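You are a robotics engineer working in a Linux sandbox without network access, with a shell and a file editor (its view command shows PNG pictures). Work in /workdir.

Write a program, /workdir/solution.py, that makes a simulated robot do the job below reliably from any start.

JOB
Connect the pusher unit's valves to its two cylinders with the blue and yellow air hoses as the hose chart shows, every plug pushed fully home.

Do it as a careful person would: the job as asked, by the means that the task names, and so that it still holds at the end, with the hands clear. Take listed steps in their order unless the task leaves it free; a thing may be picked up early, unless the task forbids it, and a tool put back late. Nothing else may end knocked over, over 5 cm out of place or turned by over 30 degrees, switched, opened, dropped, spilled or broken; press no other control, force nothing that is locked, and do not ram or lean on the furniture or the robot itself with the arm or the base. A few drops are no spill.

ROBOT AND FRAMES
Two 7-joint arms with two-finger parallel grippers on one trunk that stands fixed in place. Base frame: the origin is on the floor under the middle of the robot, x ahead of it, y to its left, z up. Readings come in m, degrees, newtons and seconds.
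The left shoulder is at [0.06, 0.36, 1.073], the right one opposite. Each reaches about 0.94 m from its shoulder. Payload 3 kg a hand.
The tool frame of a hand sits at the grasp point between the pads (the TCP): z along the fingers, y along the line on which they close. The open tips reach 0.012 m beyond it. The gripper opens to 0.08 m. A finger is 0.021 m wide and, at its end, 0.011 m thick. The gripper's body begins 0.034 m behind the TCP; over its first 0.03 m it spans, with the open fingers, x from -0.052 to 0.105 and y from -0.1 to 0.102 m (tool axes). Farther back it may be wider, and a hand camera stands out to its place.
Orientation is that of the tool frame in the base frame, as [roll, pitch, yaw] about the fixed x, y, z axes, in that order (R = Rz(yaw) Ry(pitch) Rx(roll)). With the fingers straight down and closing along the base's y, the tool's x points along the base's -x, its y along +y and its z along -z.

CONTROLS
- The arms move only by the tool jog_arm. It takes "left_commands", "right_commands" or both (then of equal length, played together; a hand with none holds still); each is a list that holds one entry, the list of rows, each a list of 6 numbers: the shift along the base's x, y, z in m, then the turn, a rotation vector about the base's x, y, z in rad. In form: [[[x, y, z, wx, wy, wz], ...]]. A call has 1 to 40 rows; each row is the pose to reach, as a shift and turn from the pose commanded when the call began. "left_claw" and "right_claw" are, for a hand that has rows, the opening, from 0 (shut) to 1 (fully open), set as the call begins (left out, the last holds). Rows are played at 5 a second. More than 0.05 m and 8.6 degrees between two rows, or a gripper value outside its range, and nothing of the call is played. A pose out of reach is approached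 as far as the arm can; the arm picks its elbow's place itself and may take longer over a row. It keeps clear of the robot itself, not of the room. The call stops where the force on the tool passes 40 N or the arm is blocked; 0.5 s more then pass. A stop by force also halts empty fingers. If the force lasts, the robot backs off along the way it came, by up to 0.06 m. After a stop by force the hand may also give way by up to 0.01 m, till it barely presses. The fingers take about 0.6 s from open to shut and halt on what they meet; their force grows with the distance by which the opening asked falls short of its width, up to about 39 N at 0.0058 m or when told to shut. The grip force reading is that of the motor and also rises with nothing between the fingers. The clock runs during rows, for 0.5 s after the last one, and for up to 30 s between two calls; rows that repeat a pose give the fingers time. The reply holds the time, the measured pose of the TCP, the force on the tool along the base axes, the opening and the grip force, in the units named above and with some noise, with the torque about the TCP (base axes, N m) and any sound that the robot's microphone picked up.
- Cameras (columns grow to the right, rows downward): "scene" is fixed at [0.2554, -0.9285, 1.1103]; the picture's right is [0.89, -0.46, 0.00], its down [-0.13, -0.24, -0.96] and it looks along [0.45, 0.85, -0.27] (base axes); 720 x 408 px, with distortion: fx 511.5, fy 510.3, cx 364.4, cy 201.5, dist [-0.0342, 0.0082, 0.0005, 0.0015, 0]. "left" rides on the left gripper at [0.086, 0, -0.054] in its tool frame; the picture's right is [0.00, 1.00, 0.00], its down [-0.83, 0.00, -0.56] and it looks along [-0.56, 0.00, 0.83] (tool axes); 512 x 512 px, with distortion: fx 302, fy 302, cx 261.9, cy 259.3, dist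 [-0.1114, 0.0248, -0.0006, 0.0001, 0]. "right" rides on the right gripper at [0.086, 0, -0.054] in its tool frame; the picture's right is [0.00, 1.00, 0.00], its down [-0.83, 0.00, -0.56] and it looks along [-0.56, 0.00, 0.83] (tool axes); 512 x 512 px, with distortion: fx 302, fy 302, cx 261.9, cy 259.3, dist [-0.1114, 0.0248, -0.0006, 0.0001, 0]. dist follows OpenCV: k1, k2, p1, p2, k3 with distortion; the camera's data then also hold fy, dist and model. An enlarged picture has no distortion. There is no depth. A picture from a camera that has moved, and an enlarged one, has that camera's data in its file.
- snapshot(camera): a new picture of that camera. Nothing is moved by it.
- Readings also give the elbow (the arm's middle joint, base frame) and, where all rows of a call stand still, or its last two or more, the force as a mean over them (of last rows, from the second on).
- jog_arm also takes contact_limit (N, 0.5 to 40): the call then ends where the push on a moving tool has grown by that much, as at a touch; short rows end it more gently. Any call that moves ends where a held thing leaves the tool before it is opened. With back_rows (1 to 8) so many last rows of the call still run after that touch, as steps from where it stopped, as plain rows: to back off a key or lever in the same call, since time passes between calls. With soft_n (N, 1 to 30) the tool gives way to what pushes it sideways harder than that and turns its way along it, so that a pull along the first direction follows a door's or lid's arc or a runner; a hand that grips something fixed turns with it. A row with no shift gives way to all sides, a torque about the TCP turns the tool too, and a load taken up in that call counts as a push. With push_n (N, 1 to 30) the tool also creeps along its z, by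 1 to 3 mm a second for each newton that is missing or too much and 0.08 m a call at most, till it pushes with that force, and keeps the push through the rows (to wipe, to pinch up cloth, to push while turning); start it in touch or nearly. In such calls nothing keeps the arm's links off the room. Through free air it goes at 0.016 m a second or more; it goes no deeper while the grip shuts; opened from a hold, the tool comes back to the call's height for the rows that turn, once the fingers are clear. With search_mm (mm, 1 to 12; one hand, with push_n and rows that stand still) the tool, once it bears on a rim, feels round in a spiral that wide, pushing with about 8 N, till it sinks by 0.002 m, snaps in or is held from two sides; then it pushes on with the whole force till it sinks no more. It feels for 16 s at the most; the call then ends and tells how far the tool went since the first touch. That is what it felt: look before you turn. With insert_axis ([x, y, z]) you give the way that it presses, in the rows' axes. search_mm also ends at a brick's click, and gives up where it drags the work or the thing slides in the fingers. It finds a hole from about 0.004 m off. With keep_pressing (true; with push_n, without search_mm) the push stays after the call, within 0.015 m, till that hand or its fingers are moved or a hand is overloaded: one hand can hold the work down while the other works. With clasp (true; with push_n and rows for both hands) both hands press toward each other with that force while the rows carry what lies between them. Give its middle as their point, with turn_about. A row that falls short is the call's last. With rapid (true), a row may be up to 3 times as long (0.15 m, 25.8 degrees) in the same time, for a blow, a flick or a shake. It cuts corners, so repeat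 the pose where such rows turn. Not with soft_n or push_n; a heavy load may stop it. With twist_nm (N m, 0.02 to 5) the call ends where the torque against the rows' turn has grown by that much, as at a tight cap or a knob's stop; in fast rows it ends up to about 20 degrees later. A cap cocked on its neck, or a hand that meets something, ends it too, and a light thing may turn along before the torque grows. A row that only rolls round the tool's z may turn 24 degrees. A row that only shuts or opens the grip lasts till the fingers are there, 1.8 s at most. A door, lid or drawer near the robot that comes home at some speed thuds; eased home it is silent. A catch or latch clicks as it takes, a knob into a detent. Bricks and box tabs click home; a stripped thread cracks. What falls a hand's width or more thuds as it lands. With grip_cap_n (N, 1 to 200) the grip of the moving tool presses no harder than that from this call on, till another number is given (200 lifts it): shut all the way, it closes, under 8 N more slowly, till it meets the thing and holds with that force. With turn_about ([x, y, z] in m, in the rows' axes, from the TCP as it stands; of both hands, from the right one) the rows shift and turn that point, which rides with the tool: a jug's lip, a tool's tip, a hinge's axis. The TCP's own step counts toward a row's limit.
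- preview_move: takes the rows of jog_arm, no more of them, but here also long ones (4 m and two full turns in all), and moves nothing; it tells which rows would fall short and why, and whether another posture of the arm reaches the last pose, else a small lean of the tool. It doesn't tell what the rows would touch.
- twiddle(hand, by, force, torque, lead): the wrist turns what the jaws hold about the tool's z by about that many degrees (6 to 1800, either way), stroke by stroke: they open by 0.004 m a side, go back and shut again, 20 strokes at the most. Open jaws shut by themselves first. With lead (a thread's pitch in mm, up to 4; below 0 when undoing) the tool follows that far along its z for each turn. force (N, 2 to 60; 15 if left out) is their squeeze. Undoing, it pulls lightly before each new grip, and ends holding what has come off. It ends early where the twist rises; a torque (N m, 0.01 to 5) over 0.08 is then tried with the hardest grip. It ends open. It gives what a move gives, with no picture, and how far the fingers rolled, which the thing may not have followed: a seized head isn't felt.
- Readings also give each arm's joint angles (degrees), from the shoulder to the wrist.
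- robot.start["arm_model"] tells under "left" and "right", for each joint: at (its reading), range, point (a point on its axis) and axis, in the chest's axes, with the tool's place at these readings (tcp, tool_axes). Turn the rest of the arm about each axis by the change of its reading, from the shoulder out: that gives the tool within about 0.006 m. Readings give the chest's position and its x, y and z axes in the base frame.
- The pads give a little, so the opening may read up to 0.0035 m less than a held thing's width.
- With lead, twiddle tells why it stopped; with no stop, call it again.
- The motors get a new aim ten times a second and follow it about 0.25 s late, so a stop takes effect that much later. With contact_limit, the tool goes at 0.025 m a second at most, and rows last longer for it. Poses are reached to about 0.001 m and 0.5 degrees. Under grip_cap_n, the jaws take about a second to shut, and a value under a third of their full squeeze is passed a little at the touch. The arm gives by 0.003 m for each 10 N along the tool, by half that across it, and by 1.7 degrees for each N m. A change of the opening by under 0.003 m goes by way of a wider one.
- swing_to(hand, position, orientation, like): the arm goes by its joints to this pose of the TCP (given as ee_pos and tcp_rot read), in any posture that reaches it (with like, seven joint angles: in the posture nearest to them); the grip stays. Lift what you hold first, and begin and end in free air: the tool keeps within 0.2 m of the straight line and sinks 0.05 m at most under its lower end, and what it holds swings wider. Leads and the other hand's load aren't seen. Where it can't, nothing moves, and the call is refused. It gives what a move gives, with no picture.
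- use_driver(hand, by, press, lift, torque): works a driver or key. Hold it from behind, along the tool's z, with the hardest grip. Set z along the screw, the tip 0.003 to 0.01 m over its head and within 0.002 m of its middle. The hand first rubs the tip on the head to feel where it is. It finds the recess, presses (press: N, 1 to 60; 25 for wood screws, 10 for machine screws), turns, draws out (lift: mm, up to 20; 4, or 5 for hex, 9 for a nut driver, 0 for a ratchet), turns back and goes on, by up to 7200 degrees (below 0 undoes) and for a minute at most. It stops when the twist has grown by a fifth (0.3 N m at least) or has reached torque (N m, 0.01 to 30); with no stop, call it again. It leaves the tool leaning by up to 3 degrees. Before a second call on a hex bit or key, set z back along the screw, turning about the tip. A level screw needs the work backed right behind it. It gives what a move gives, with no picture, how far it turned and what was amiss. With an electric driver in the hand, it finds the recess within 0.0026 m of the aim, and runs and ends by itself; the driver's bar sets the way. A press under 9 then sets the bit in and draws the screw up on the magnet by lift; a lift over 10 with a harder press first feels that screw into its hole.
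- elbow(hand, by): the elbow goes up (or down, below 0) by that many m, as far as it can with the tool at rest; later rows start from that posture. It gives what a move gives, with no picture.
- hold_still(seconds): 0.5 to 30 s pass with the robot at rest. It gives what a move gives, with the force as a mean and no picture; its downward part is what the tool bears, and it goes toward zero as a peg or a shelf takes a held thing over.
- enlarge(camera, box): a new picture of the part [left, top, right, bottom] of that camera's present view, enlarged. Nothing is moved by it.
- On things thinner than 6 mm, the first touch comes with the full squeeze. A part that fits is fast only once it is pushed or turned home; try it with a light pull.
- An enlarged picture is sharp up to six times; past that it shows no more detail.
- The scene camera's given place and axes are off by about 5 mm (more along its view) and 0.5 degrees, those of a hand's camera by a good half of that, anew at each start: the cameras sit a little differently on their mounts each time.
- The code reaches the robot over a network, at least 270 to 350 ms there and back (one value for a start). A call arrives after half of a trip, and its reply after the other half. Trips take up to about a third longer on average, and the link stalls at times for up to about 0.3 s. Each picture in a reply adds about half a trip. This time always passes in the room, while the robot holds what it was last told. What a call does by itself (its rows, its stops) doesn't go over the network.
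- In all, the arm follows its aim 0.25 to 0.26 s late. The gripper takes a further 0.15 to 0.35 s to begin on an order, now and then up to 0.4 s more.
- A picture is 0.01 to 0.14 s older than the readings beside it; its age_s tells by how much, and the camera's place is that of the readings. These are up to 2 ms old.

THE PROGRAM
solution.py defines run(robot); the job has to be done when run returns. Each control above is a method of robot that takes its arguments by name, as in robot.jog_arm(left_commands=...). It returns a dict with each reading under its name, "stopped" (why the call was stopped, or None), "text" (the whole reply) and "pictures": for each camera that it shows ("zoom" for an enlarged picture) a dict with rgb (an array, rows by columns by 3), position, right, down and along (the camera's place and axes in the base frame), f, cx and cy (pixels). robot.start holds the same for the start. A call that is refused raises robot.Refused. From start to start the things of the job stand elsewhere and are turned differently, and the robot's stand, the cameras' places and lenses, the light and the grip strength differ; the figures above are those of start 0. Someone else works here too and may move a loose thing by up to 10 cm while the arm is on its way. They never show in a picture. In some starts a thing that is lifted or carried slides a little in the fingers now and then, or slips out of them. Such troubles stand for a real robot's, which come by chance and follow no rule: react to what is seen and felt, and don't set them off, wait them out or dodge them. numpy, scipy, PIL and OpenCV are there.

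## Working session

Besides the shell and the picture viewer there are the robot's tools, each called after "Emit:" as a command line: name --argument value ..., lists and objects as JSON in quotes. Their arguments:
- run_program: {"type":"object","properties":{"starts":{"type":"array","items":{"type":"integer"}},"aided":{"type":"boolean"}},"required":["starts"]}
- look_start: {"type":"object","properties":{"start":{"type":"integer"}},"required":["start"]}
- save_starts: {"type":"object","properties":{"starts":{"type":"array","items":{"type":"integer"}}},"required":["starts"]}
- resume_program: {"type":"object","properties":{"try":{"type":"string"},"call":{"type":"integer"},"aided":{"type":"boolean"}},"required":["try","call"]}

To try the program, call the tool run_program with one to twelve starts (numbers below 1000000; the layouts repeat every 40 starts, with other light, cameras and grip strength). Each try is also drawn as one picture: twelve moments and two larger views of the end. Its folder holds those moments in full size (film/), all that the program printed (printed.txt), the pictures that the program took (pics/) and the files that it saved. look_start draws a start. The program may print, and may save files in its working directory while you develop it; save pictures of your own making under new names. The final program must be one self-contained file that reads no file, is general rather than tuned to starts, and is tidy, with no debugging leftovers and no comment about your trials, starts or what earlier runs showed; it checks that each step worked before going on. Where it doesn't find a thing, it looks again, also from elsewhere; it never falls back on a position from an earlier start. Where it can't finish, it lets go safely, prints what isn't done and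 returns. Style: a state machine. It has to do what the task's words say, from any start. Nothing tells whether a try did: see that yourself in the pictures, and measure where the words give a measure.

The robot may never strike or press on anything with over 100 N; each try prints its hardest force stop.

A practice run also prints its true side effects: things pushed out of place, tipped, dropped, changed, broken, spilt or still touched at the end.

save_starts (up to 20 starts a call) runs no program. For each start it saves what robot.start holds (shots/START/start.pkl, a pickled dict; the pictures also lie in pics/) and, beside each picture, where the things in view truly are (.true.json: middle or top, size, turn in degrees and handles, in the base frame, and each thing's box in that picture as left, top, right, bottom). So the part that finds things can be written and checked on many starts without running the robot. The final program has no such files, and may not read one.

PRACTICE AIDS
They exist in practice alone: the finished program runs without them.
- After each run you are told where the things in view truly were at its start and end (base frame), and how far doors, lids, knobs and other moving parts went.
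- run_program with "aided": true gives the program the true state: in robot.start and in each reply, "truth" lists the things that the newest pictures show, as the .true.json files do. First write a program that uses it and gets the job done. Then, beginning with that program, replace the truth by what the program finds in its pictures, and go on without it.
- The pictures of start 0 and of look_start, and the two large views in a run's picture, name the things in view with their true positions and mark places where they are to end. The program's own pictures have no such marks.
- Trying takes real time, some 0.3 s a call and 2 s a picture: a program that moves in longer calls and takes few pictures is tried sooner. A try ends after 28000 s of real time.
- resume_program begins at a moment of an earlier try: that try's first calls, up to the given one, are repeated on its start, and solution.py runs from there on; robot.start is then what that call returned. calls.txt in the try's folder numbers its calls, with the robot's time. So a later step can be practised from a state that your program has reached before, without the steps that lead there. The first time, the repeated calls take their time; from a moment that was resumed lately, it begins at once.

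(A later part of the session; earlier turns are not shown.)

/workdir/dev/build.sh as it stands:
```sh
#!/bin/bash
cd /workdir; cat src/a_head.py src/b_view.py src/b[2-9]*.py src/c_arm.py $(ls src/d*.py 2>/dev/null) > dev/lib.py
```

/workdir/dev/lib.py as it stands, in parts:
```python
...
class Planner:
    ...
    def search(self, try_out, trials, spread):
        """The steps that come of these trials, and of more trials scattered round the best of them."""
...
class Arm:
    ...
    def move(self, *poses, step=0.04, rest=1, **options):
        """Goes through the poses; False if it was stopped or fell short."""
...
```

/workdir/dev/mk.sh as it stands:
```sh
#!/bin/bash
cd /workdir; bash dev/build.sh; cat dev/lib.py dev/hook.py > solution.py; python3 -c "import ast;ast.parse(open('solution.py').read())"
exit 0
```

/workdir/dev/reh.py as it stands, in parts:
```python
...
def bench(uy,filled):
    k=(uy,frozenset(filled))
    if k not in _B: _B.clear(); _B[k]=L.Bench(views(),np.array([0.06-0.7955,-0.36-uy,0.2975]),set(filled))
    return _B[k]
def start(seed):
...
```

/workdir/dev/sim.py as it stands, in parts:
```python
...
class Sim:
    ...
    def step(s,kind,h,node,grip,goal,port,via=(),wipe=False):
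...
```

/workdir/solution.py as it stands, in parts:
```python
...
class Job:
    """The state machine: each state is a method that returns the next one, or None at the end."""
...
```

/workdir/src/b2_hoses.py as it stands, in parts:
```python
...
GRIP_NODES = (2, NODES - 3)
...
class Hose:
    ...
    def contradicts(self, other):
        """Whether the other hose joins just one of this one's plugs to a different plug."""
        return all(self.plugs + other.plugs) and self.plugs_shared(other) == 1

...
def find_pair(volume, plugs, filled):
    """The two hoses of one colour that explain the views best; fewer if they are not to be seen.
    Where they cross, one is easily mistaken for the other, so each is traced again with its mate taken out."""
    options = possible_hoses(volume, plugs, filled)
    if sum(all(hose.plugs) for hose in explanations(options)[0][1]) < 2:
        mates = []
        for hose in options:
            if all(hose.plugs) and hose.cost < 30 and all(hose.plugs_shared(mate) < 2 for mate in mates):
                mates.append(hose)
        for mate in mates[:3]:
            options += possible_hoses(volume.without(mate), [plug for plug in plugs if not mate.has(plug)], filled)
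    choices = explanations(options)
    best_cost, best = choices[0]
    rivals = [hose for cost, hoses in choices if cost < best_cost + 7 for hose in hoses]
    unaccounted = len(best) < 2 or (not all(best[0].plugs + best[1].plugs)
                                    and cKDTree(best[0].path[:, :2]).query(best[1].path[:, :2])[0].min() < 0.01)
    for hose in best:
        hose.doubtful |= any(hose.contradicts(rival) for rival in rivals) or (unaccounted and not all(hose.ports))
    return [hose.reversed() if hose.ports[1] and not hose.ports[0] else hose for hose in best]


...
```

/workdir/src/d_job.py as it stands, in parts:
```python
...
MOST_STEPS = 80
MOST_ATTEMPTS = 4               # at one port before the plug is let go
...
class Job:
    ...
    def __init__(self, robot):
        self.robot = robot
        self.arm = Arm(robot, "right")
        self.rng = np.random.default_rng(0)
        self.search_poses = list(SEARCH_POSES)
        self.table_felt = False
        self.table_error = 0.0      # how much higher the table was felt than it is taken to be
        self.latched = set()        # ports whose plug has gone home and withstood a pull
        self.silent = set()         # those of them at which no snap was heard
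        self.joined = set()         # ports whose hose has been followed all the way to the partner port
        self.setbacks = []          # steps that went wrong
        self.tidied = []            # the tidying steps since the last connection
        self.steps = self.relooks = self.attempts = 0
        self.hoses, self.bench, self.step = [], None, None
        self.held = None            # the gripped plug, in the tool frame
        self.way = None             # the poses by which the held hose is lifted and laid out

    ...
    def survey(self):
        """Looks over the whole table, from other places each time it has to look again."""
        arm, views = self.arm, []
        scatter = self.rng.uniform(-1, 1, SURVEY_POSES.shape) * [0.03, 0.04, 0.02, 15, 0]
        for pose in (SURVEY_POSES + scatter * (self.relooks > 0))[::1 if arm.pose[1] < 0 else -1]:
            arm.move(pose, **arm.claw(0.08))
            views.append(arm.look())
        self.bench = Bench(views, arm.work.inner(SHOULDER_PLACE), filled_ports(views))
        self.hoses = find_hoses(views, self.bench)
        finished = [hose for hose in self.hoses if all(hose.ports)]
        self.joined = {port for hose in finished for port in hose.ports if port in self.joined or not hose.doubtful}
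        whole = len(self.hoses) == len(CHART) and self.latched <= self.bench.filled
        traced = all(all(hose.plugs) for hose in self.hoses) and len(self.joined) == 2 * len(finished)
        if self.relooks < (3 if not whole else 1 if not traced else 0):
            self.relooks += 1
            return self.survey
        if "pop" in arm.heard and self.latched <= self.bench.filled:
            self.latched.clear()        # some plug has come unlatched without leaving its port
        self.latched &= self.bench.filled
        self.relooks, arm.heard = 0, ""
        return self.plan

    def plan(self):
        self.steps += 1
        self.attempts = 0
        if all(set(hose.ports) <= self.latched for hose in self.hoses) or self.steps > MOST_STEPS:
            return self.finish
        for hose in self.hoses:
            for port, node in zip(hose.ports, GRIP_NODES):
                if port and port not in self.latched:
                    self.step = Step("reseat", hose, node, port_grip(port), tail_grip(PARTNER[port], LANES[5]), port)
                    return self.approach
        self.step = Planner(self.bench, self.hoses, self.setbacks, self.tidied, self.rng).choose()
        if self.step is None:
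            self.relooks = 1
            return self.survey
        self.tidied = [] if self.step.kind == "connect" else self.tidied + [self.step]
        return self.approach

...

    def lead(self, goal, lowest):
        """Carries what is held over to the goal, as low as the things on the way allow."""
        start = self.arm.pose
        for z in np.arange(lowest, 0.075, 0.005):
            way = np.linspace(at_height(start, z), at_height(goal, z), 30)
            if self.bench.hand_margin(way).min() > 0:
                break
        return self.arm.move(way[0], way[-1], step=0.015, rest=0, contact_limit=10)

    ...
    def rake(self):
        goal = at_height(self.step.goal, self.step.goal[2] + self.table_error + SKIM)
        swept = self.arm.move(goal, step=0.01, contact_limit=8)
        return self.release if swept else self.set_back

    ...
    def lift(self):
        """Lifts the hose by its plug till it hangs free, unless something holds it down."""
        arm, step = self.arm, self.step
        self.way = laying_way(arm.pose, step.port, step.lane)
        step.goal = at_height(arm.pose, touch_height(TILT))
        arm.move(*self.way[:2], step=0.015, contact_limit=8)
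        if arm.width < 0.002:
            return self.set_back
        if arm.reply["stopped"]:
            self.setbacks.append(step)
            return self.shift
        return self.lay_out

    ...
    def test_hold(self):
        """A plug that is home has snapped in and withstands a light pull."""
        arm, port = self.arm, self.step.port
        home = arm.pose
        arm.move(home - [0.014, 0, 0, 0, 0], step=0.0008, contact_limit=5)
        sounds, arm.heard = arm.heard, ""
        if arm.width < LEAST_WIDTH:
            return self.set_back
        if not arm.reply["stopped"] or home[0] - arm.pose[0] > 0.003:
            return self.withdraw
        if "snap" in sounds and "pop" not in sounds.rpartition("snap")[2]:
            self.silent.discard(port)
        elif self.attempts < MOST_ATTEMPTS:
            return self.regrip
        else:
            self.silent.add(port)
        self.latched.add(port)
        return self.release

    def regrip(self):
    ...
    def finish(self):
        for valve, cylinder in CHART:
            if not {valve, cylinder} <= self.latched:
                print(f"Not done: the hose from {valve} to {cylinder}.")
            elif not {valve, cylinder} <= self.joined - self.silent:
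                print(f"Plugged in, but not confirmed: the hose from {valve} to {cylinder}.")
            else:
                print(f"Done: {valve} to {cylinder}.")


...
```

```bash
cd /workdir; cat > dev/t32.py <<'EOF'
# force stops by state in the logged runs
import glob,re,collections,sys
C=collections.Counter(); n=0
for f in sorted(glob.glob('runs/0[23]*_start*/log.txt')):
    n+=1; st=None; last=''
    for l in open(f):
        if not l.startswith(' '): st=l.split()[0]
        elif l.startswith('   step'): last=l.strip()[:60]
        elif l.startswith('   play'):
            tail=l.rsplit(' t ',1)[1].split(' ',1)[1].strip()
            if st in('lift','shift','carry','rake','inspect','withdraw','set_down','release','lay_out','wipe','survey','approach') and re.search('force|push|contact|touch|block',tail) :
                C[st]+=1
                if st not in('set_down','wipe','approach'): print(f[5:-8],st,last,re.search(r"F \[.*?\]",l).group(0),tail[:70])
print(n,C)
EOF
python3 dev/t32.py | tail -50
```

```text
025_start28 shift step shift 0 ('2A', None) 19 [-0.223, -0.025, -0.019, 4.63,  F [-5.6, -1.4, -2.1] stopped in row 14 (right hand): the force on the tool changed by as mu
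030_start45 shift step shift 1 (None, None) 2 [-0.168, 0.225, -0.018, -79.246, F [2.8, -5.3, -1.0] stopped in row 5 (right hand): the force on the tool changed by as muc
030_start45 shift step shift 1 (None, None) 2 [-0.178, 0.239, -0.015, 100.384, F [1.1, -5.8, 0.2] stopped in row 8 (right hand): the force on the tool changed by as muc
038_start93 shift step shift 1 (None, None) 10 [-0.203, 0.1, -0.019, 145.849,  F [1.3, -6.1, 0.3] stopped in row 13 (right hand): the force on the tool changed by as mu
038_start93 lift step connect 1 (None, None) 2 [-0.191, 0.313, -0.02, 101.792 F [2.6, -4.9, -5.0] stopped in row 19 (right hand): the force on the tool changed by as mu
038_start93 lift step connect 1 (None, None) 2 [-0.143, 0.323, -0.02, 85.543, F [1.7, -4.7, -4.8] stopped in row 20 (right hand): the force on the tool changed by as mu
038_start93 lift step connect 1 (None, None) 2 [-0.152, 0.315, -0.02, 94.415, F [2.7, -3.5, -4.9] stopped in row 20 (right hand): the force on the tool changed by as mu
038_start93 lift step connect 1 (None, None) 2 [-0.179, 0.296, -0.02, 85.64,  F [1.9, -4.5, -4.4] stopped in row 20 (right hand): the force on the tool changed by as mu
038_start93 lift step connect 1 (None, None) 2 [-0.161, 0.304, -0.02, 78.927, F [1.6, -2.6, -2.1] stopped in row 20 (right hand): the force on the tool changed by as mu
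038_start93 lift step connect 1 (None, None) 2 [-0.115, 0.323, -0.02, 75.85,  F [2.3, -4.5, -5.6] stopped in row 22 (right hand): the force on the tool changed by as mu
038_start93 shift step shift 1 (None, None) 2 [-0.239, -0.056, -0.023, 63.687, F [4.0, 7.6, 0.2] stopped in row 8 (right hand): the force on the tool changed by as muc
038_start93 lift step connect 1 (None, None) 2 [-0.198, -0.082, -0.02, -100.4 F [2.9, 4.8, -3.6] stopped in row 14 (right hand): the force on the tool changed by as mu
038_start93 shift step shift 1 (None, None) 2 [-0.2, -0.085, -0.02, 74.184, 20 F [2.5, 6.5, 0.1] stopped in row 6 (right hand): the force on the tool changed by as muc
038_start93 lift step connect 1 (None, None) 2 [-0.138, 0.306, -0.02, 65.091, F [1.8, -4.1, -5.4] stopped in row 21 (right hand): the force on the tool changed by as mu
038_start93 lift step connect 1 (None, None) 2 [-0.179, 0.298, -0.02, 73.985, F [2.2, -4.1, -4.7] stopped in row 19 (right hand): the force on the tool changed by as mu
038_start93 lift step connect 1 (None, None) 2 [-0.126, 0.325, -0.02, 74.733, F [2.3, -3.6, -5.8] stopped in row 20 (right hand): the force on the tool changed by as mu
038_start93 shift step shift 1 (None, None) 2 [-0.205, -0.082, -0.023, 69.474, F [2.9, 6.3, -1.1] stopped in row 6 (right hand): the force on the tool changed by as muc
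038_start93 lift step connect 1 (None, None) 2 [-0.187, -0.093, -0.02, -102.4 F [4.2, 5.8, -3.2] stopped in row 13 (right hand): the force on the tool changed by as mu
038_start93 shift step shift 1 (None, None) 2 [-0.189, -0.093, -0.023, -105.00 F [2.9, 7.3, -0.1] stopped in row 6 (right hand): the force on the tool changed by as muc
82 Counter({'set_down': 13, 'lift': 11, 'shift': 8})
```

```bash
cd /workdir; cat runs/0[23]*_start*/log.txt | grep '   play' | sed 's/.* t [0-9.]* //' | sed 's/row [0-9]*//' | cut -c1-110 | sort | uniq -c | sort -rn | head -20; cp -r src src_039pre
```

```text
  18271  
    620 stopped in  (right hand): the force on the tool changed by as much as was asked; the commanded  
    535 stopped in  (right hand): the force on the tool changed by as much as was asked; the commanded snap
    197 stopped in  (right hand): the force on the tool changed by as much as was asked; the commanded 
     62 stopped in  (right hand): it sank and bears again, or is held from two sides; the commanded pos snap
      2  thud, thud
      2  thud
      1 stopped in  (right hand): the held thing left the tool; the commanded pose is now the measured  thud
      1 stopped in  (right hand): the force on the tool passed its limit at 40 N (the readings are from 
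      1 stopped in  (right hand): the force on the tool changed by as much as was asked; the commanded  snap
```

```bash
cd /workdir; grep -l "passed its limit" runs/0[23]*_start*/log.txt; grep -h -B6 -A6 "passed its limit" runs/0[23]*_start*/log.txt | cut -c1-330
```

```text
runs/024_start13/log.txt
   play 42 31 -> [-0.002, 0.115, -0.0179] [0.0, 27.0] at [-0.0103, 0.1155, -0.0175] [0.1, 27.1] w 0.0001 F [0.1, -0.2, 0.0] {'contact_limit': 2.5} t 112.1 stopped in row 25 (right hand): the force on the tool changed by as much as was asked; the commanded 
   play 43 8 -> [-0.032, 0.115, 0.03] [0.0, 27.0] at [-0.0325, 0.1154, 0.0294] [0.1, 26.5] w 0.0001 F [-0.3, 0.6, -1.1] {} t 114.5  
   play 44 2 -> [-0.032, 0.085, 0.03] [0.0, 27.0] at [-0.0317, 0.0861, 0.03] [-0.4, 27.1] w 0.0001 F [-0.8, -0.4, 0.0] {'right_claw': 0.0} t 115.7  
   play 45 7 -> [-0.032, 0.085, -0.0179] [0.0, 27.0] at [-0.031, 0.0836, -0.0165] [0.0, 27.1] w 0.0001 F [-0.6, -0.6, -0.1] {'contact_limit': 4} t 118.9  
   play 46 3 -> [-0.032, 0.085, -0.0179] [0.0, 27.0] at [-0.0317, 0.0847, -0.0173] [0.1, 27.0] w 0.0001 F [0.9, -0.2, 0.1] {'contact_limit': 4} t 120.3  
   play 47 3 -> [-0.032, 0.085, -0.0179] [0.0, 27.0] at [-0.0326, 0.0848, -0.0183] [0.0, 27.1] w 0.0001 F [0.1, -0.4, 0.5] {'contact_limit': 4} t 121.8  
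   play 48 32 -> [-0.002, 0.085, -0.0179] [0.0, 27.0] at [-0.027, 0.084, -0.0197] [0.0, 27.1] w 0.0001 F [0.3, -0.1, -0.2] {'contact_limit': 2.5} t 124.2 stopped in row 8 (right hand): the force on the tool passed its limit at 40 N (the readings are from 
   play 49 6 -> [-0.032, 0.085, 0.03] [0.0, 27.0] at [-0.0326, 0.0859, 0.0282] [0.0, 27.0] w 0.0001 F [-0.3, -0.1, -0.3] {} t 126.3  
   play 50 2 -> [-0.032, 0.054, 0.03] [0.0, 27.0] at [-0.0309, 0.0541, 0.0312] [0.1, 27.0] w 0.0001 F [-0.2, -1.5, -0.2] {'right_claw': 0.0} t 127.5  
   play 51 7 -> [-0.032, 0.054, -0.0179] [0.0, 27.0] at [-0.0321, 0.0542, -0.0193] [0.1, 27.0] w 0.0001 F [0.5, 0.2, 0.4] {'contact_limit': 4} t 130.8  
   play 52 3 -> [-0.032, 0.054, -0.0179] [0.0, 27.0] at [-0.0318, 0.0541, -0.0171] [0.0, 27.0] w 0.0001 F [-0.3, 0.5, 0.0] {'contact_limit': 4} t 132.2  
   play 53 3 -> [-0.032, 0.054, -0.0179] [0.0, 27.0] at [-0.0319, 0.0542, -0.0178] [-0.4, 26.9] w 0.0001 F [0.6, 0.8, 0.1] {'contact_limit': 4} t 133.7  
   play 54 31 -> [-0.002, 0.054, -0.0179] [0.0, 27.0] at [-0.0132, 0.0532, -0.0173] [-0.1, 27.0] w 0.0001 F [0.1, -0.2, 0.4] {'contact_limit': 2.5} t 139.0 stopped in row 22 (right hand): the force on the tool changed by as much as was asked; the commanded 
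```

```bash
cd /workdir; python3 - <<'EOF'
import re
p='src/d_job.py'; s=open(p).read()
def rep(a,b):
    global s
    assert s.count(a)==1,(s.count(a),a); s=s.replace(a,b)
rep('''        self.silent = set()         # those of them at which no snap was heard
''','''        self.silent = set()         # those of them at which no snap was heard
        self.strained = set()       # those of them whose plug may have been drawn back a little since
''')
rep('''            self.latched.clear()        # some plug has come unlatched without leaving its port
        self.latched &= self.bench.filled
''','''            self.strained |= self.latched       # some plug has come unlatched without leaving its port
        self.latched &= self.bench.filled
''')
rep('''    def plan(self):
        self.steps += 1
        self.attempts = 0
        if all(set(hose.ports) <= self.latched for hose in self.hoses) or self.steps > MOST_STEPS:
            return self.finish
        for hose in self.hoses:
            for port, node in zip(hose.ports, GRIP_NODES):
                if port and port not in self.latched:
''','''    def plan(self):
        """A plug that sticks in a port unlatched comes first; strained ones are pushed home again at the end."""
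        self.steps += 1
        self.attempts = 0
        ports = {port for hose in self.hoses for port in hose.ports}
        home = self.latched - self.strained if ports <= self.latched else self.latched
        if ports <= home or self.steps > MOST_STEPS:
            return self.finish
        for hose in self.hoses:
            for port, node in zip(hose.ports, GRIP_NODES):
                if port and port not in home:
''')
rep('''    def lead(self, goal, lowest):
''','''    def haul(self, *poses, **options):
        """Moves a hose. If it is held back on the way, it may have tugged at the plugs that are in."""
        arrived = self.arm.move(*poses, **options)
        if "force" in (self.arm.reply["stopped"] or ""):
            self.strained |= self.latched
        return arrived

    def lead(self, goal, lowest):
''')
rep("return self.arm.move(way[0], way[-1], step=0.015, rest=0, contact_limit=10)","return self.haul(way[0], way[-1], step=0.015, rest=0, contact_limit=10)")
rep("swept = self.arm.move(goal, step=0.01, contact_limit=8)\n        return self.release if swept else self.set_back","return self.release if self.haul(goal, step=0.01, contact_limit=8) else self.set_back")
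rep("        arm.move(*self.way[:2], step=0.015, contact_limit=8)","        self.haul(*self.way[:2], step=0.015, contact_limit=8)")
rep('''        """A plug that is home has snapped in and withstands a light pull."""
        arm, port = self.arm, self.step.port
        home = arm.pose
''','''        """A plug that is home has snapped in, now or before, and withstands a light pull."""
        arm, port = self.arm, self.step.port
        home, was_latched = arm.pose, port in self.latched
        self.latched.discard(port)
''')
rep('''            self.silent.discard(port)
        elif self.attempts < MOST_ATTEMPTS:
            return self.regrip
        else:
            self.silent.add(port)
        self.latched.add(port)
''','''            self.silent.discard(port)
        elif not was_latched:
            if self.attempts < MOST_ATTEMPTS:
                return self.regrip
            self.silent.add(port)
        self.latched.add(port)
        self.strained.discard(port)
''')
rep("self.joined - self.silent:","self.joined - self.silent - self.strained:")
open(p,'w').write(s)
p='src/b2_hoses.py'; s=open(p).read()
rep('''        hose.doubtful |= any(hose.contradicts(rival) for rival in rivals) or (unaccounted and not all(hose.ports))
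''','''        half_done = hose.ports.count(None) == 1
        hose.doubtful |= any(hose.contradicts(rival) for rival in rivals) or (unaccounted and half_done)
''')
open(p,'w').write(s)
EOF
bash dev/build.sh; awk 'length>120' src/*.py
for r in runs/0[23]*_start*; do if [ -f $r/log.txt ] && grep -q '?' $r/printed.txt; then echo -n "${r#runs/} "; python3 - <<EOF
import re
L=[l for l in open('$r/log.txt') if l.startswith('   hoses')]
print(len(L),[k for k,l in enumerate(L) if 'True, True' in l or 'False)' in l or l.count('), ')<7 and len(eval(l[9:l.rindex('cpu')].replace('np.','').replace('_,',',').replace('_)',')')))<4])
EOF
fi; done 2>&1 | tail -40
```

```text
020_start30 15 [1, 5, 7, 13]
020_start31 13 [9, 10, 11, 12]
021_start31 12 [8]
021_start34 48 [2, 3, 4, 5, 8, 12, 14, 15, 16, 17, 18, 19, 21, 23, 24, 25, 26, 27, 30, 32, 34, 36, 39, 40, 41, 42, 44]
021_start35 18 [5, 6, 10, 11, 13, 16]
025_start26 12 [8]
025_start28 16 [1, 2, 3, 4, 6, 7]
025_start29 13 [9, 11]
025_start4 13 [11]
025_start8 13 [11]
030_start40 15 [11, 13, 14]
030_start41 13 [11, 12]
030_start42 28 [3, 4, 5, 6, 7, 8, 9, 10, 11, 13, 14, 15, 16, 17, 18, 22, 26, 27]
030_start43 12 [9, 10]
030_start45 83 [1, 2, 3, 4, 5, 6, 7, 8, 9, 10, 11, 12, 13, 14, 15, 16, 17, 18, 19, 20, 21, 22, 23, 24, 25, 26, 27, 28, 29, 30, 31, 32, 33, 34, 35, 36, 37, 38, 39, 40, 41, 42, 43, 44, 45, 46, 47, 48, 49, 50, 51, 52, 53, 54, 55, 56, 57, 58, 59, 60, 61, 62, 63, 64, 65, 66, 67, 68, 69, 70, 71, 72, 73, 74, 75, 76, 77, 78, 79, 80, 81, 82]
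030_start51 14 [8, 11]
030_start52 18 [1, 2, 10, 11, 12, 13, 14, 15, 16, 17]
030_start53 13 [5, 6, 7, 8, 9]
032_start44 13 [6, 8]
032_start48 13 [8, 11, 12]
032_start54 33 [1, 2, 3, 4, 5, 6, 7, 8, 9, 10, 11, 12, 13, 14, 15, 16, 17, 18, 19, 20, 21, 22, 23, 24, 25, 26, 27, 28, 29, 30, 31, 32]
032_start55 18 [3, 7, 8, 10, 12, 13, 14, 15]
032_start56 13 [5, 6]
032_start58 20 [4, 5, 8, 9, 10, 11, 12, 13, 14, 15, 16, 17, 18, 19]
035_start63 15 [1]
035_start67 11 [4, 5, 7, 8, 10]
036_start70 13 [1, 3]
038_start92 15 [9, 10, 11, 12, 13, 14]
038_start93 99 [3, 4, 5, 6, 7, 8, 9, 10, 11, 12, 13, 14, 15, 16, 17, 18, 19, 20, 21, 22, 23, 24, 25, 26, 27, 28, 29, 30, 31, 32, 33, 34, 35, 36, 37, 38, 39, 40, 41, 42, 43, 44, 45, 46, 47, 48, 49, 50, 51, 52, 53, 54, 55, 56, 57, 58, 59, 60, 61, 62, 63, 64, 65, 66, 67, 68, 69, 70, 71, 72, 73, 74, 75, 76, 77, 78, 79, 80, 81, 82, 83, 84, 85, 86, 87, 88, 89, 90, 91, 92, 93, 94, 95, 96, 97, 98]
```

```bash
cd /workdir; S=""; add(){ r=$1; shift; for k in "$@"; do S="$S $r:$k"; done; }
add 025_start28 1 2 3 4 6 7; add 025_start26 8; add 025_start29 9 11; add 030_start40 11 13; add 030_start41 11; add 030_start42 3 4 5 7 9 11 13 15 17 22 26; add 030_start43 9; add 030_start51 8 11; add 030_start52 1 2 10 12 14 16; add 030_start53 5 7 9; add 032_start44 6 8; add 032_start48 8 11; add 032_start55 3 7 8 10 12 14; add 032_start56 5 6; add 032_start58 4 5 8 10 13 16; add 035_start63 1; add 035_start67 4 5 7 8 10; add 036_start70 1 3; add 038_start92 9 11 13
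time python3 dev/t30.py diff $S
```

```text
025_start28:1 | b2A:36- b7 y5 y6 -> b7 b2A:36-? y5 y6 | 14s
025_start28:2 | b2A:37- b7 y5 y7 -> b7 b2A:37-? y5 y7 | 16s
025_start28:3 | b2A:38- b6 y5 y4 -> b6 b2A:38-? y4 y5 | 14s
025_start28:4 | b2A:34- b8 y6 y6 -> b8 b2A:34-? y6 y6 | 20s
030_start42:3 | b2A:31- b6? y6 y5 -> b6 b2A:38-? y5 y6 | 11s
030_start42:4 | b2A:33- b5? y6 y5 -> b5 b2A:38-? y5 y6 | 12s
030_start42:5 | b2A:30- b5? y5 y4 -> b5? b2A:38-? y4 y5 | 13s
030_start42:9 | b2A:33- b5? y6 y5 -> b5 b2A:37-? y5 y6 | 11s
030_start42:11 | b2A:31- b5 y5 y4 -> b5 b2A:38-? y4 y5 | 10s
030_start42:13 | b2A:31- b5 y5 y6 -> b5 b2A:38-? y5 y6 | 11s
030_start42:15 | b2A:33- b7 y2B:6 y6 -> b7 b2A:38-? y6 y2B:6 | 12s
030_start42:17 | b2A:36- b11 y2B:2BACK:8 y5 -> b11 b2A:36-? y5 y2BACK:2B:8 | 11s
030_start42:22 | b1A:7 b2A:9 y2B:2BACK:8 y4? -> b1A:7 b2A:9 y4 y2B:2BACK:8 | 15s
030_start52:1 | b2A:38- b8 y7 y6 -> b8 b2A:38-? y6 y7 | 12s
030_start52:2 | b2A:39- b8 y7 y7 -> b8 b2A:39-? y7 y7 | 9s
032_start55:3 | b1A:1OUT:15 b10 y2B:12 y15? -> b10 b1A:1OUT:15 y2B:12 y15 | 10s
032_start56:5 | b2OUT:2A:15 b8 y2B:40- y12 -> b8 b2OUT:2A:15 y12 y2B:40-? | 14s
032_start56:6 | b2A:2OUT:15 b8 y2B:38- y14 -> b8 b2A:2OUT:15 y14 y2B:38-? | 13s
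038_start92:11 | b1OUT:1A:20 b2A:2OUT:14 y2BACK:2B:12 y15? -> b2A:2OUT:14 b1OUT:1A:20 y2BACK:2B:12 y15 | 14s
64 same 45 cpu max 21
real	6m49.095s
user	12m57.446s
sys	0m21.336s
```

```bash
cd /workdir; sed -n 85,112p runs/038_start93/calls.txt | cut -c1-160; cat runs/038_start93/printed.txt | cut -c1-300 | head -5; cat > dev/extra.py <<'EOF'

_init=Job.__init__
def _init2(self,robot):
    if 'right' not in robot.start.get('pictures',{}) or 'left' not in robot.start.get('pictures',{}):
        a=robot.snapshot(camera='left'); b=robot.snapshot(camera='right')
        st=dict(robot.start); st['pictures']={'left':a['pictures']['left'],'right':b['pictures']['right']}
        class R:
            def __getattr__(s,k): return st if k=='start' else getattr(robot,k)
        _init(self,R())
    else: _init(self,robot)
Job.__init__=_init2
_plan=Job.plan; _ONCE=[0]
def _plan2(self):
    if self.steps==0: self.latched=set(self.bench.filled)
    if len(self.latched)==8 and not _ONCE[0]: _ONCE[0]=1; self.strained|=self.latched; _SHORT.append(' STRAIN')
    return _plan(self)
_plan2.__name__='plan'; Job.plan=_plan2
EOF
bash dev/mk.sh; cat dev/extra.py >> solution.py
```

```text
85 236.7 s jog_arm
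86 239.9 s jog_arm
87 241.5 s jog_arm
88 243.6 s jog_arm
89 260.0 s jog_arm
90 264.8 s jog_arm
91 267.4 s jog_arm
92 275.0 s jog_arm
93 282.6 s jog_arm
94 284.8 s jog_arm
95 292.2 s jog_arm
96 296.6 s jog_arm
97 298.9 s jog_arm
98 299.2 s enlarge
99 302.5 s jog_arm
100 307.6 s jog_arm
101 309.2 s jog_arm
102 310.8 s jog_arm
103 313.2 s jog_arm
104 315.8 s jog_arm
105 316.1 s snapshot
106 318.2 s jog_arm
107 318.5 s snapshot
108 320.9 s jog_arm
109 321.2 s snapshot
110 323.3 s jog_arm
111 323.6 s snapshot
112 333.8 s jog_arm
Done: 1A to pusher 1 OUT.
Plugged in, but not confirmed: the hose from 1B to pusher 1 BACK.
Done: 2A to pusher 2 OUT.
Not done: the hose from 2B to pusher 2 BACK.
 1A 1OUT 1B? p? T??? rake??? 2A??? 2OUT??? 1BACK? rake??? t? 2B? p? 2B? rake? wipe? p? rake? rake? wipe? p? 2B? rake? 2B? p? rake? 2B? p? 2B? p? 2B? p? rake? 2B? rake? 2B? p? 2B? p? rake? 2B? p? rake? rake? p? | real 4765
```

Emit:
resume_program --try "038_start93" --call 103

```text
start 93: the program ran to its end; ended at 1548 s after 432 calls; force stops 0; side effects: none; picture: runs/039_start93/film.png
truly, at the start (base frame, m): blue air hose middle [0.622, -0.293, 0.743]; blue hose plug middle [0.651, -0.103, 0.747], turned 172.0 degrees; blue hose plug middle [0.596, -0.483, 0.747], turned -8.0 degrees; yellow air hose middle [0.6, -0.103, 0.743]; yellow hose plug middle [0.59, 0.088, 0.747], turned -177.0 degrees; yellow hose plug middle [0.611, -0.295, 0.747], turned 3.0 degrees; blue air hose middle [0.685, -0.108, 0.743]; blue hose plug middle [0.71, 0.082, 0.747], turned 172.0 degrees; blue hose plug middle [0.666, -0.299, 0.747], turned -6.0 degrees; yellow air hose middle [0.709, -0.277, 0.743]; yellow hose plug middle [0.722, -0.086, 0.747], turned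 171.0 degrees; yellow hose plug middle [0.716, -0.468, 0.747], turned 3.0 degrees; guide pillar middle [0.7, 0.225, 0.784], turned 0.0 degrees; guide pillar middle [0.75, 0.225, 0.784], turned 0.0 degrees; guide pillar middle [0.8, 0.225, 0.784], turned 0.0 degrees; cavity insert middle [0.62, 0.315, 0.752], turned 6.0 degrees
truly, at the end (base frame, m): blue air hose middle [0.689, -0.246, 0.757]; blue hose plug middle [0.787, -0.295, 0.776], turned -92.0 degrees; blue hose plug middle [0.787, -0.198, 0.776], turned -91.0 degrees; yellow air hose middle [0.695, -0.07, 0.762]; yellow hose plug middle [0.787, -0.162, 0.776], turned 96.0 degrees; yellow hose plug middle [0.787, 0.025, 0.776], turned 92.0 degrees; blue air hose middle [0.689, -0.087, 0.757]; blue hose plug middle [0.787, -0.065, 0.776], turned -92.0 degrees; blue hose plug middle [0.787, -0.126, 0.776], turned 96.0 degrees; yellow air hose middle [0.691, -0.309, 0.761]; yellow hose plug middle [0.787, -0.385, 0.776], turned 69.0 degrees; yellow hose plug middle [0.787, -0.234, 0.776], turned -90.0 degrees; guide pillar middle [0.7, 0.225, 0.784], turned 0.0 degrees; guide pillar middle [0.75, 0.225, 0.784], turned 0.0 degrees; guide pillar middle [0.8, 0.225, 0.784], turned 0.0 degrees; thick guide pillar middle [0.85, 0.225, 0.784], turned 0.0 degrees
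Done: 1A to pusher 1 OUT.
Done: 1B to pusher 1 BACK.
Done: 2A to pusher 2 OUT.
Done: 2B to pusher 2 BACK.
 1OUT? 1B? 1BACK? 2A 2OUT rake 2B 2BACK STRAIN reseat reseat reseat reseat reseat reseat reseat reseat | real 1177
```

```bash
cd /workdir; grep -n "step \|hoses\|^release" runs/038_start93/log.txt | head -16 | cut -c1-260; echo; grep "step \|hoses" runs/039_start93/log.txt | cut -c1-260; grep -A14 "step reseat" runs/039_start93/log.txt | head -60 | cut -c1-250; python3 dev/logv.py runs/039_start93 0 11
```

```text
27:   hoses [(0, (None, None), 7, False, True), (0, (None, None), 7, False, True), (1, (None, None), 10, False, True), (1, (None, None), 8, False, True)] cpu 11.3
29:   step connect 0 (None, None) 32 [-0.128, -0.109, -0.02, -95.839, 20.0] [-0.128, -0.109, -0.02, -95.839, 20.0] 1A -0.53 cpu 0.3
65:release (call 43)
77:   hoses [(0, ('1A', None), 10, False, True), (0, (None, None), 8, False, True), (1, (None, None), 12, False, True), (1, (None, None), 9, False, True)] cpu 11.9
79:   step connect 0 ('1A', None) 32 [-0.143, 0.336, -0.02, 79.641, 20.0] [-0.143, 0.336, -0.02, 79.641, 20.0] pusher 1 OUT -0.21 cpu 0.1
106:release (call 69)
118:   hoses [(0, ('1A', 'pusher 1 OUT'), 17, False, True), (0, (None, None), 8, False, True), (1, (None, None), 12, False, True), (1, (None, None), 8, False, True)] cpu 11.5
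120:   step connect 1 (None, None) 2 [-0.204, 0.258, -0.02, 92.778, 20.0] [-0.204, 0.258, -0.02, 92.778, 20.0] 1B -0.46 cpu 0.0
155:release (call 101)
167:   hoses [(0, ('1A', 'pusher 1 OUT'), 17, False, True), (0, (None, None), 11, False, True), (1, ('1B', None), 40, False, False), (1, (None, None), 12, False, True)] cpu 8.7
177:   hoses [(0, ('pusher 1 OUT', '1A'), 45, True, True), (0, (None, None), 11, False, True), (1, ('1B', None), 15, False, True), (1, (None, None), 41, False, False)] cpu 11.9
179:   step shift 0 (None, None) 32 [-0.207, -0.315, -0.02, 80.437, 20.0] [-0.188, -0.319, -0.02, 87.205, 20.0] None -0.09 cpu 2.4
193:release (call 127)
205:   hoses [(0, ('pusher 1 OUT', '1A'), 19, False, True), (0, (None, None), 10, False, True), (1, ('1B', None), 39, False, False), (1, (None, None), 12, False, True)] cpu 12.4
215:   hoses [(0, ('pusher 1 OUT', '1A'), 18, False, True), (0, (None, None), 9, False, True), (1, ('1B', None), 40, False, False), (1, (None, None), 10, False, True)] cpu 11.0
217:   step shift 1 ('1B', None) 19 [-0.223, 0.023, -0.02, -0.5, 0.0] [-0.127, -0.114, -0.023, 80.222, 0.0] None 9.71 cpu 1.8

   hoses [(0, (None, None), 7, False, True), (0, ('1A', None), 9, False, True), (1, (None, None), 7, False, True), (1, (None, None), 11, False, True)] cpu 16.3
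   step connect 0 ('1A', None) 32 [-0.16, 0.335, -0.02, 86.569, 20.0] [-0.16, 0.335, -0.02, 86.569, 20.0] pusher 1 OUT -0.21 cpu 0.3
   hoses [(0, (None, None), 8, False, True), (0, ('pusher 1 OUT', '1A'), 45, True, True), (1, (None, None), 7, False, True), (1, (None, None), 10, False, True)] cpu 15.2
   hoses [(0, (None, None), 8, False, True), (0, ('pusher 1 OUT', '1A'), 45, True, True), (1, (None, None), 6, False, True), (1, (None, None), 11, False, True)] cpu 14.2
   step connect 1 (None, None) 2 [-0.205, 0.258, -0.02, 92.899, 20.0] [-0.205, 0.258, -0.02, 92.899, 20.0] 1B -0.46 cpu 0.0
   hoses [(0, (None, None), 9, False, True), (0, ('pusher 1 OUT', '1A'), 45, True, True), (1, ('1B', None), 9, False, True), (1, (None, None), 10, False, True)] cpu 10.9
   hoses [(0, (None, None), 9, False, True), (0, ('pusher 1 OUT', '1A'), 45, True, True), (1, ('1B', None), 9, False, True), (1, (None, None), 10, False, True)] cpu 13.7
   step connect 1 ('1B', None) 32 [-0.169, 0.292, -0.02, 81.47, 20.0] [-0.169, 0.292, -0.02, 81.47, 20.0] pusher 1 BACK -0.14 cpu 0.0
   hoses [(0, (None, None), 8, False, True), (0, ('pusher 1 OUT', '1A'), 45, True, True), (1, (None, None), 9, False, True), (1, ('pusher 1 BACK', '1B'), 11, False, True)] cpu 12.2
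   hoses [(0, (None, None), 9, False, True), (0, ('pusher 1 OUT', '1A'), 19, False, True), (1, ('1B', 'pusher 1 BACK'), 11, False, True), (1, (None, None), 11, False, True)] cpu 16.6
   step connect 0 (None, None) 32 [-0.204, -0.311, -0.02, -98.064, 20.0] [-0.204, -0.311, -0.02, -98.064, 20.0] 2A -0.47 cpu 0.0
   hoses [(0, ('2A', None), 9, False, True), (0, ('pusher 1 OUT', '1A'), 20, False, True), (1, (None, None), 10, False, True), (1, ('1B', 'pusher 1 BACK'), 11, False, True)] cpu 9.4
   step connect 0 ('2A', None) 32 [-0.169, -0.296, -0.02, -88.998, 20.0] [-0.169, -0.296, -0.02, -88.998, 20.0] pusher 2 OUT -0.13 cpu 0.0
   hoses [(0, ('2A', 'pusher 2 OUT'), 14, False, True), (0, ('pusher 1 OUT', '1A'), 45, True, True), (1, ('pusher 1 BACK', '1B'), 11, False, True), (1, (None, None), 12, False, True)] cpu 11.4
   step rake 1 (None, None) 8 [-0.068, -0.208, -0.02, -9.298, 20.0] [-0.116, -0.201, -0.02, -9.298, 20.0] None 1.06 cpu 0.8
   hoses [(0, ('2A', 'pusher 2 OUT'), 14, False, True), (0, ('pusher 1 OUT', '1A'), 31, False, True), (1, ('pusher 1 BACK', '1B'), 11, False, True), (1, (None, None), 12, False, True)] cpu 13.9
   step connect 1 (None, None) 32 [-0.125, -0.275, -0.02, -91.105, 20.0] [-0.125, -0.275, -0.02, -91.105, 20.0] 2B -0.99 cpu 1.5
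   hoses [(0, ('pusher 2 OUT', '2A'), 16, False, True), (0, ('pusher 1 OUT', '1A'), 45, True, True), (1, ('2B', None), 10, False, True), (1, ('pusher 1 BACK', '1B'), 12, False, True)] cpu 14.2
   step connect 1 ('2B', None) 32 [-0.148, -0.335, -0.02, -83.02, 20.0] [-0.148, -0.335, -0.02, -83.02, 20.0] pusher 2 BACK -0.00 cpu 0.0
   hoses [(0, ('2A', 'pusher 2 OUT'), 16, False, True), (0, ('pusher 1 OUT', '1A'), 45, True, True), (1, ('pusher 1 BACK', '1B'), 12, False, True), (1, ('2B', 'pusher 2 BACK'), 13, False, True)] cpu 9.6
   step reseat 0 ('2A', 'pusher 2 OUT') 2 [-0.024, -0.018, 0.008, 0.0, 20.0] [-0.16, 0.16, -0.02, 90.0, 20.0] 2A 0.00 cpu 0.0
   hoses [(0, ('2A', 'pusher 2 OUT'), 15, False, True), (0, ('pusher 1 OUT', '1A'), 45, True, True), (1, ('pusher 1 BACK', '1B'), 12, False, True), (1, ('pusher 2 BACK', '2B'), 13, False, True)] cpu 13.0
   step reseat 0 ('2A', 'pusher 2 OUT') 32 [-0.024, -0.115, 0.008, 0.0, 20.0] [-0.16, -0.293, -0.02, -90.0, 20.0] pusher 2 OUT 0.00 cpu 0.0
   hoses [(0, ('pusher 2 OUT', '2A'), 15, False, True), (0, ('pusher 1 OUT', '1A'), 45, True, True), (1, ('pusher 1 BACK', '1B'), 12, False, True), (1, ('2B', 'pusher 2 BACK'), 14, False, True)] cpu 15.8
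   step reseat 0 ('pusher 1 OUT', '1A') 2 [-0.024, 0.115, 0.008, 0.0, 20.0] [-0.16, 0.329, -0.02, 90.0, 20.0] pusher 1 OUT 0.00 cpu 0.0
   hoses [(0, ('2A', 'pusher 2 OUT'), 15, False, True), (0, ('pusher 1 OUT', '1A'), 28, False, True), (1, ('pusher 1 BACK', '1B'), 12, False, True), (1, ('2B', 'pusher 2 BACK'), 14, False, True)] cpu 12.3
   step reseat 0 ('pusher 1 OUT', '1A') 32 [-0.024, 0.054, 0.008, 0.0, 20.0] [-0.16, -0.16, -0.02, -90.0, 20.0] 1A 0.00 cpu 0.0
   hoses [(0, ('2A', 'pusher 2 OUT'), 15, False, True), (0, ('pusher 1 OUT', '1A'), 45, True, True), (1, ('1B', 'pusher 1 BACK'), 12, False, True), (1, ('pusher 2 BACK', '2B'), 13, False, True)] cpu 10.2
   step reseat 1 ('1B', 'pusher 1 BACK') 2 [-0.024, 0.018, 0.008, 0.0, 20.0] [-0.16, -0.07, -0.02, -90.0, 20.0] 1B 0.00 cpu 0.0
   hoses [(0, ('2A', 'pusher 2 OUT'), 15, False, True), (0, ('pusher 1 OUT', '1A'), 45, True, True), (1, ('1B', 'pusher 1 BACK'), 11, False, True), (1, ('pusher 2 BACK', '2B'), 14, False, True)] cpu 16.9
   step reseat 1 ('1B', 'pusher 1 BACK') 32 [-0.024, 0.205, 0.008, 0.0, 20.0] [-0.16, 0.293, -0.02, 90.0, 20.0] pusher 1 BACK 0.00 cpu 0.0
   hoses [(0, ('2A', 'pusher 2 OUT'), 18, False, True), (0, ('pusher 1 OUT', '1A'), 45, True, True), (1, ('1B', 'pusher 1 BACK'), 12, False, True), (1, ('2B', 'pusher 2 BACK'), 13, False, True)] cpu 12.3
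   step reseat 1 ('2B', 'pusher 2 BACK') 2 [-0.024, -0.054, 0.008, 0.0, 20.0] [-0.16, 0.07, -0.02, 90.0, 20.0] 2B 0.00 cpu 0.0
   hoses [(0, ('2A', 'pusher 2 OUT'), 15, False, True), (0, ('pusher 1 OUT', '1A'), 45, True, True), (1, ('pusher 1 BACK', '1B'), 12, False, True), (1, ('2B', 'pusher 2 BACK'), 14, False, True)] cpu 10.3
   step reseat 1 ('2B', 'pusher 2 BACK') 32 [-0.024, -0.205, 0.008, 0.0, 20.0] [-0.16, -0.329, -0.02, -90.0, 20.0] pusher 2 BACK 0.00 cpu 0.0
   hoses [(0, ('2A', 'pusher 2 OUT'), 16, False, True), (0, ('pusher 1 OUT', '1A'), 45, True, True), (1, ('1B', 'pusher 1 BACK'), 12, False, True), (1, ('2B', 'pusher 2 BACK'), 14, False, True)] cpu 14.8
   step reseat 0 ('2A', 'pusher 2 OUT') 2 [-0.024, -0.018, 0.008, 0.0, 20.0] [-0.16, 0.16, -0.02, 90.0, 20.0] 2A 0.00 cpu 0.0
approach (call 257)
   play 258 8 -> [-0.024, -0.018, 0.11] [0.0, 20.0] at [-0.0236, -0.0209, 0.1128] [0.1, 20.1] w 0.0211 F [-0.7, -1.0, 0.6] {'right_claw': 0.27499999999999997} t 1083.0  
   play 259 5 -> [-0.024, -0.018, 0.0579] [0.0, 20.0] at [-0.0239, -0.0179, 0.0587] [-0.1, 20.0] w 0.0211 F [0.4, -0.6, 0.3] {} t 1084.8  
   view 69 call 260
   play 261 6 -> [-0.024, -0.018, 0.0249] [0.0, 20.0] at [-0.0237, -0.0167, 0.0243] [-0.1, 20.0] w 0.0211 F [-0.4, 0.0, -0.7] {'contact_limit': 6} t 1087.9  
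   play 262 3 -> [-0.024, -0.018, 0.0249] [0.0, 20.0] at [-0.0233, -0.018, 0.0247] [-0.1, 20.1] w 0.0211 F [-0.7, -0.3, 0.9] {'contact_limit': 6} t 1089.3  
   play 263 3 -> [-0.024, -0.018, 0.0249] [0.0, 20.0] at [-0.0239, -0.0181, 0.0246] [0.3, 20.0] w 0.0211 F [-0.1, 0.6, 0.2] {'contact_limit': 6} t 1090.7  
   play 264 4 -> [-0.024, -0.018, 0.0079] [0.0, 20.0] at [-0.0246, -0.0176, 0.0083] [0.3, 20.0] w 0.0211 F [-0.9, -1.0, 0.3] {'contact_limit': 5} t 1092.6  
   play 265 3 -> [-0.024, -0.018, 0.0079] [0.0, 20.0] at [-0.0236, -0.018, 0.0084] [-0.2, 20.0] w 0.0211 F [0.9, 0.0, -0.3] {'contact_limit': 5} t 1094.1  
   play 266 3 -> [-0.024, -0.018, 0.0079] [0.0, 20.0] at [-0.0235, -0.0179, 0.0074] [-0.2, 20.0] w 0.0211 F [-0.7, 0.2, 0.8] {'contact_limit': 5} t 1095.5  
grip (call 266)
   play 267 4 -> [-0.0235, -0.0179, 0.0074] [-0.2, 20.0] at [-0.0238, -0.0175, 0.0073] [-0.1, 20.1] w 0.0125 F [-0.5, 1.7, 0.0] {'right_claw': 0.0} t 1097.1  
push (call 267)
   play 268 14 -> [-0.009, -0.018, 0.0073] [0.0, 20.1] at [-0.0236, -0.0174, 0.0074] [0.1, 19.6] w 0.0125 F [-1.2, 0.4, 0.1] {'contact_limit': 17} t 1099.1 stopped in row 6 (right hand): the force on the tool changed by as much as was asked; the comm
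--
   step reseat 0 ('2A', 'pusher 2 OUT') 32 [-0.024, -0.115, 0.008, 0.0, 20.0] [-0.16, -0.293, -0.02, -90.0, 20.0] pusher 2 OUT 0.00 cpu 0.0
approach (call 280)
   play 281 10 -> [-0.024, -0.115, 0.11] [0.0, 20.0] at [-0.023, -0.1133, 0.1121] [0.4, 20.0] w 0.022 F [-0.2, 0.8, 0.1] {'right_claw': 0.27499999999999997} t 1148.8  
   play 282 5 -> [-0.024, -0.115, 0.0579] [0.0, 20.0] at [-0.0235, -0.1182, 0.0587] [-0.0, 20.2] w 0.022 F [-0.2, -0.3, -0.6] {} t 1151.4  
   view 74 call 283
   play 284 6 -> [-0.024, -0.115, 0.0249] [0.0, 20.0] at [-0.0231, -0.1139, 0.0242] [-0.0, 20.0] w 0.022 F [0.3, -0.2, 0.1] {'contact_limit': 6} t 1154.5  
   play 285 3 -> [-0.024, -0.115, 0.0249] [0.0, 20.0] at [-0.024, -0.1152, 0.0256] [-0.0, 20.0] w 0.022 F [0.7, -0.5, -0.1] {'contact_limit': 6} t 1155.9  
   play 286 3 -> [-0.024, -0.115, 0.0249] [0.0, 20.0] at [-0.0237, -0.1153, 0.0246] [-0.0, 20.0] w 0.022 F [-0.5, 0.1, 0.4] {'contact_limit': 6} t 1157.3  
   play 287 4 -> [-0.024, -0.115, 0.0079] [0.0, 20.0] at [-0.0242, -0.115, 0.0083] [-0.0, 20.0] w 0.022 F [0.0, 0.3, 0.3] {'contact_limit': 5} t 1159.2  
grip (call 287)
   play 288 4 -> [-0.0242, -0.115, 0.0083] [-0.0, 20.0] at [-0.0243, -0.1147, 0.0084] [-0.0, 20.0] w 0.0128 F [-1.0, 1.4, -0.2] {'right_claw': 0.0} t 1160.8  
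push (call 288)
   play 289 14 -> [-0.009, -0.115, 0.0084] [0.0, 20.0] at [-0.024, -0.1145, 0.0081] [0.1, 19.6] w 0.0127 F [0.1, 1.4, -0.3] {'contact_limit': 17} t 1162.9 stopped in row 7 (right hand): the force on the tool changed by as much as was asked; the comma
   play 290 2 -> [-0.024, -0.1145, 0.0081] [0.1, 19.6] at [-0.0234, -0.1139, 0.0099] [-1.0, 18.3] w 0.0127 F [-2.3, 1.0, -0.4] {'push_n': 24, 'search_mm': 4, 'insert_axis': [0.9999979288999589, -0.0020352385100702005, 0.0]} t 1170.9 stopped in row 2 
test_hold (call 290)
--
   step reseat 0 ('pusher 1 OUT', '1A') 2 [-0.024, 0.115, 0.008, 0.0, 20.0] [-0.16, 0.329, -0.02, 90.0, 20.0] pusher 1 OUT 0.00 cpu 0.0
approach (call 301)
   play 302 6 -> [-0.024, 0.115, 0.11] [0.0, 20.0] at [-0.0235, 0.1168, 0.1101] [0.1, 20.1] w 0.0219 F [-0.2, 0.2, 0.6] {'right_claw': 0.27499999999999997} t 1203.7  
   play 303 5 -> [-0.024, 0.115, 0.0579] [0.0, 20.0] at [-0.0233, 0.1143, 0.0568] [0.0, 20.3] w 0.0219 F [-0.7, 0.5, 0.2] {} t 1205.5  
   view 79 call 304
   play 305 6 -> [-0.024, 0.115, 0.0249] [0.0, 20.0] at [-0.0247, 0.1149, 0.0249] [0.0, 20.1] w 0.0219 F [-0.4, 0.3, 0.2] {'contact_limit': 6} t 1208.5  
   play 306 3 -> [-0.024, 0.115, 0.0249] [0.0, 20.0] at [-0.0233, 0.1143, 0.0251] [-0.0, 19.8] w 0.0219 F [0.5, 0.0, 0.6] {'contact_limit': 6} t 1210.0  
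   play 307 3 -> [-0.024, 0.115, 0.0249] [0.0, 20.0] at [-0.024, 0.1154, 0.0251] [-0.0, 19.8] w 0.0219 F [-0.8, -0.7, -0.5] {'contact_limit': 6} t 1211.3  
   play 308 4 -> [-0.024, 0.115, 0.0079] [0.0, 20.0] at [-0.024, 0.1152, 0.0076] [0.0, 20.3] w 0.0219 F [-0.3, -0.2, -0.6] {'contact_limit': 5} t 1213.2  
grip (call 308)
   play 309 4 -> [-0.024, 0.1152, 0.0076] [0.0, 20.3] at [-0.0241, 0.1154, 0.0078] [0.0, 20.3] w 0.0129 F [-0.4, 0.2, 0.4] {'right_claw': 0.0} t 1215.2  
push (call 309)
   play 310 14 -> [-0.009, 0.115, 0.0078] [0.0, 20.3] at [-0.0239, 0.1156, 0.0077] [0.0, 20.2] w 0.0128 F [-1.0, 0.2, -0.1] {'contact_limit': 17} t 1217.3 stopped in row 6 (right hand): the force on the tool changed by as much as was asked; the comma
   play 311 2 -> [-0.0239, 0.1156, 0.0077] [0.0, 20.2] at [-0.0235, 0.1154, 0.0089] [0.9, 18.6] w 0.0128 F [-1.2, 1.6, 0.2] {'push_n': 24, 'search_mm': 4, 'insert_axis': [0.9999979288999589, -0.0020352385100702005, 0.0]} t 1225.7 stopped in row 2 (ri
test_hold (call 311)
--
   step reseat 0 ('pusher 1 OUT', '1A') 32 [-0.024, 0.054, 0.008, 0.0, 20.0] [-0.16, -0.16, -0.02, -90.0, 20.0] 1A 0.00 cpu 0.0
approach (call 322)
   play 323 9 -> [-0.024, 0.054, 0.11] [0.0, 20.0] at [-0.0245, 0.0549, 0.1099] [-0.4, 19.7] w 0.0224 F [-0.7, -0.1, -0.3] {'right_claw': 0.27499999999999997} t 1255.9  
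   play 324 5 -> [-0.024, 0.054, 0.0579] [0.0, 20.0] at [-0.0242, 0.0534, 0.0573] [0.2, 19.9] w 0.0224 F [0.4, 0.4, 0.0] {} t 1257.7  
   view 84 call 325
   play 326 6 -> [-0.024, 0.054, 0.0249] [0.0, 20.0] at [-0.0239, 0.0549, 0.0254] [0.1, 20.3] w 0.0224 F [0.8, 0.3, 0.6] {'contact_limit': 6} t 1260.7  
   play 327 3 -> [-0.024, 0.054, 0.0249] [0.0, 20.0] at [-0.0232, 0.054, 0.0247] [-0.1, 20.1] w 0.0224 F [-0.1, -0.1, -0.7] {'contact_limit': 6} t 1262.1  
   play 328 3 -> [-0.024, 0.054, 0.0249] [0.0, 20.0] at [-0.0244, 0.0536, 0.025] [-0.1, 20.1] w 0.0224 F [-0.3, -0.3, -0.2] {'contact_limit': 6} t 1263.5  
   play 329 4 -> [-0.024, 0.054, 0.0079] [0.0, 20.0] at [-0.0249, 0.0541, 0.0079] [-0.2, 19.9] w 0.0224 F [-0.3, -0.6, 0.0] {'contact_limit': 5} t 1265.4  
   play 330 3 -> [-0.024, 0.054, 0.0079] [0.0, 20.0] at [-0.0239, 0.0546, 0.008] [0.4, 20.1] w 0.0224 F [0.1, -0.4, 0.0] {'contact_limit': 5} t 1266.8  
   play 331 3 -> [-0.024, 0.054, 0.0079] [0.0, 20.0] at [-0.0242, 0.0544, 0.0082] [-0.2, 20.0] w 0.0224 F [0.0, -0.1, 0.6] {'contact_limit': 5} t 1268.2  
grip (call 331)
```

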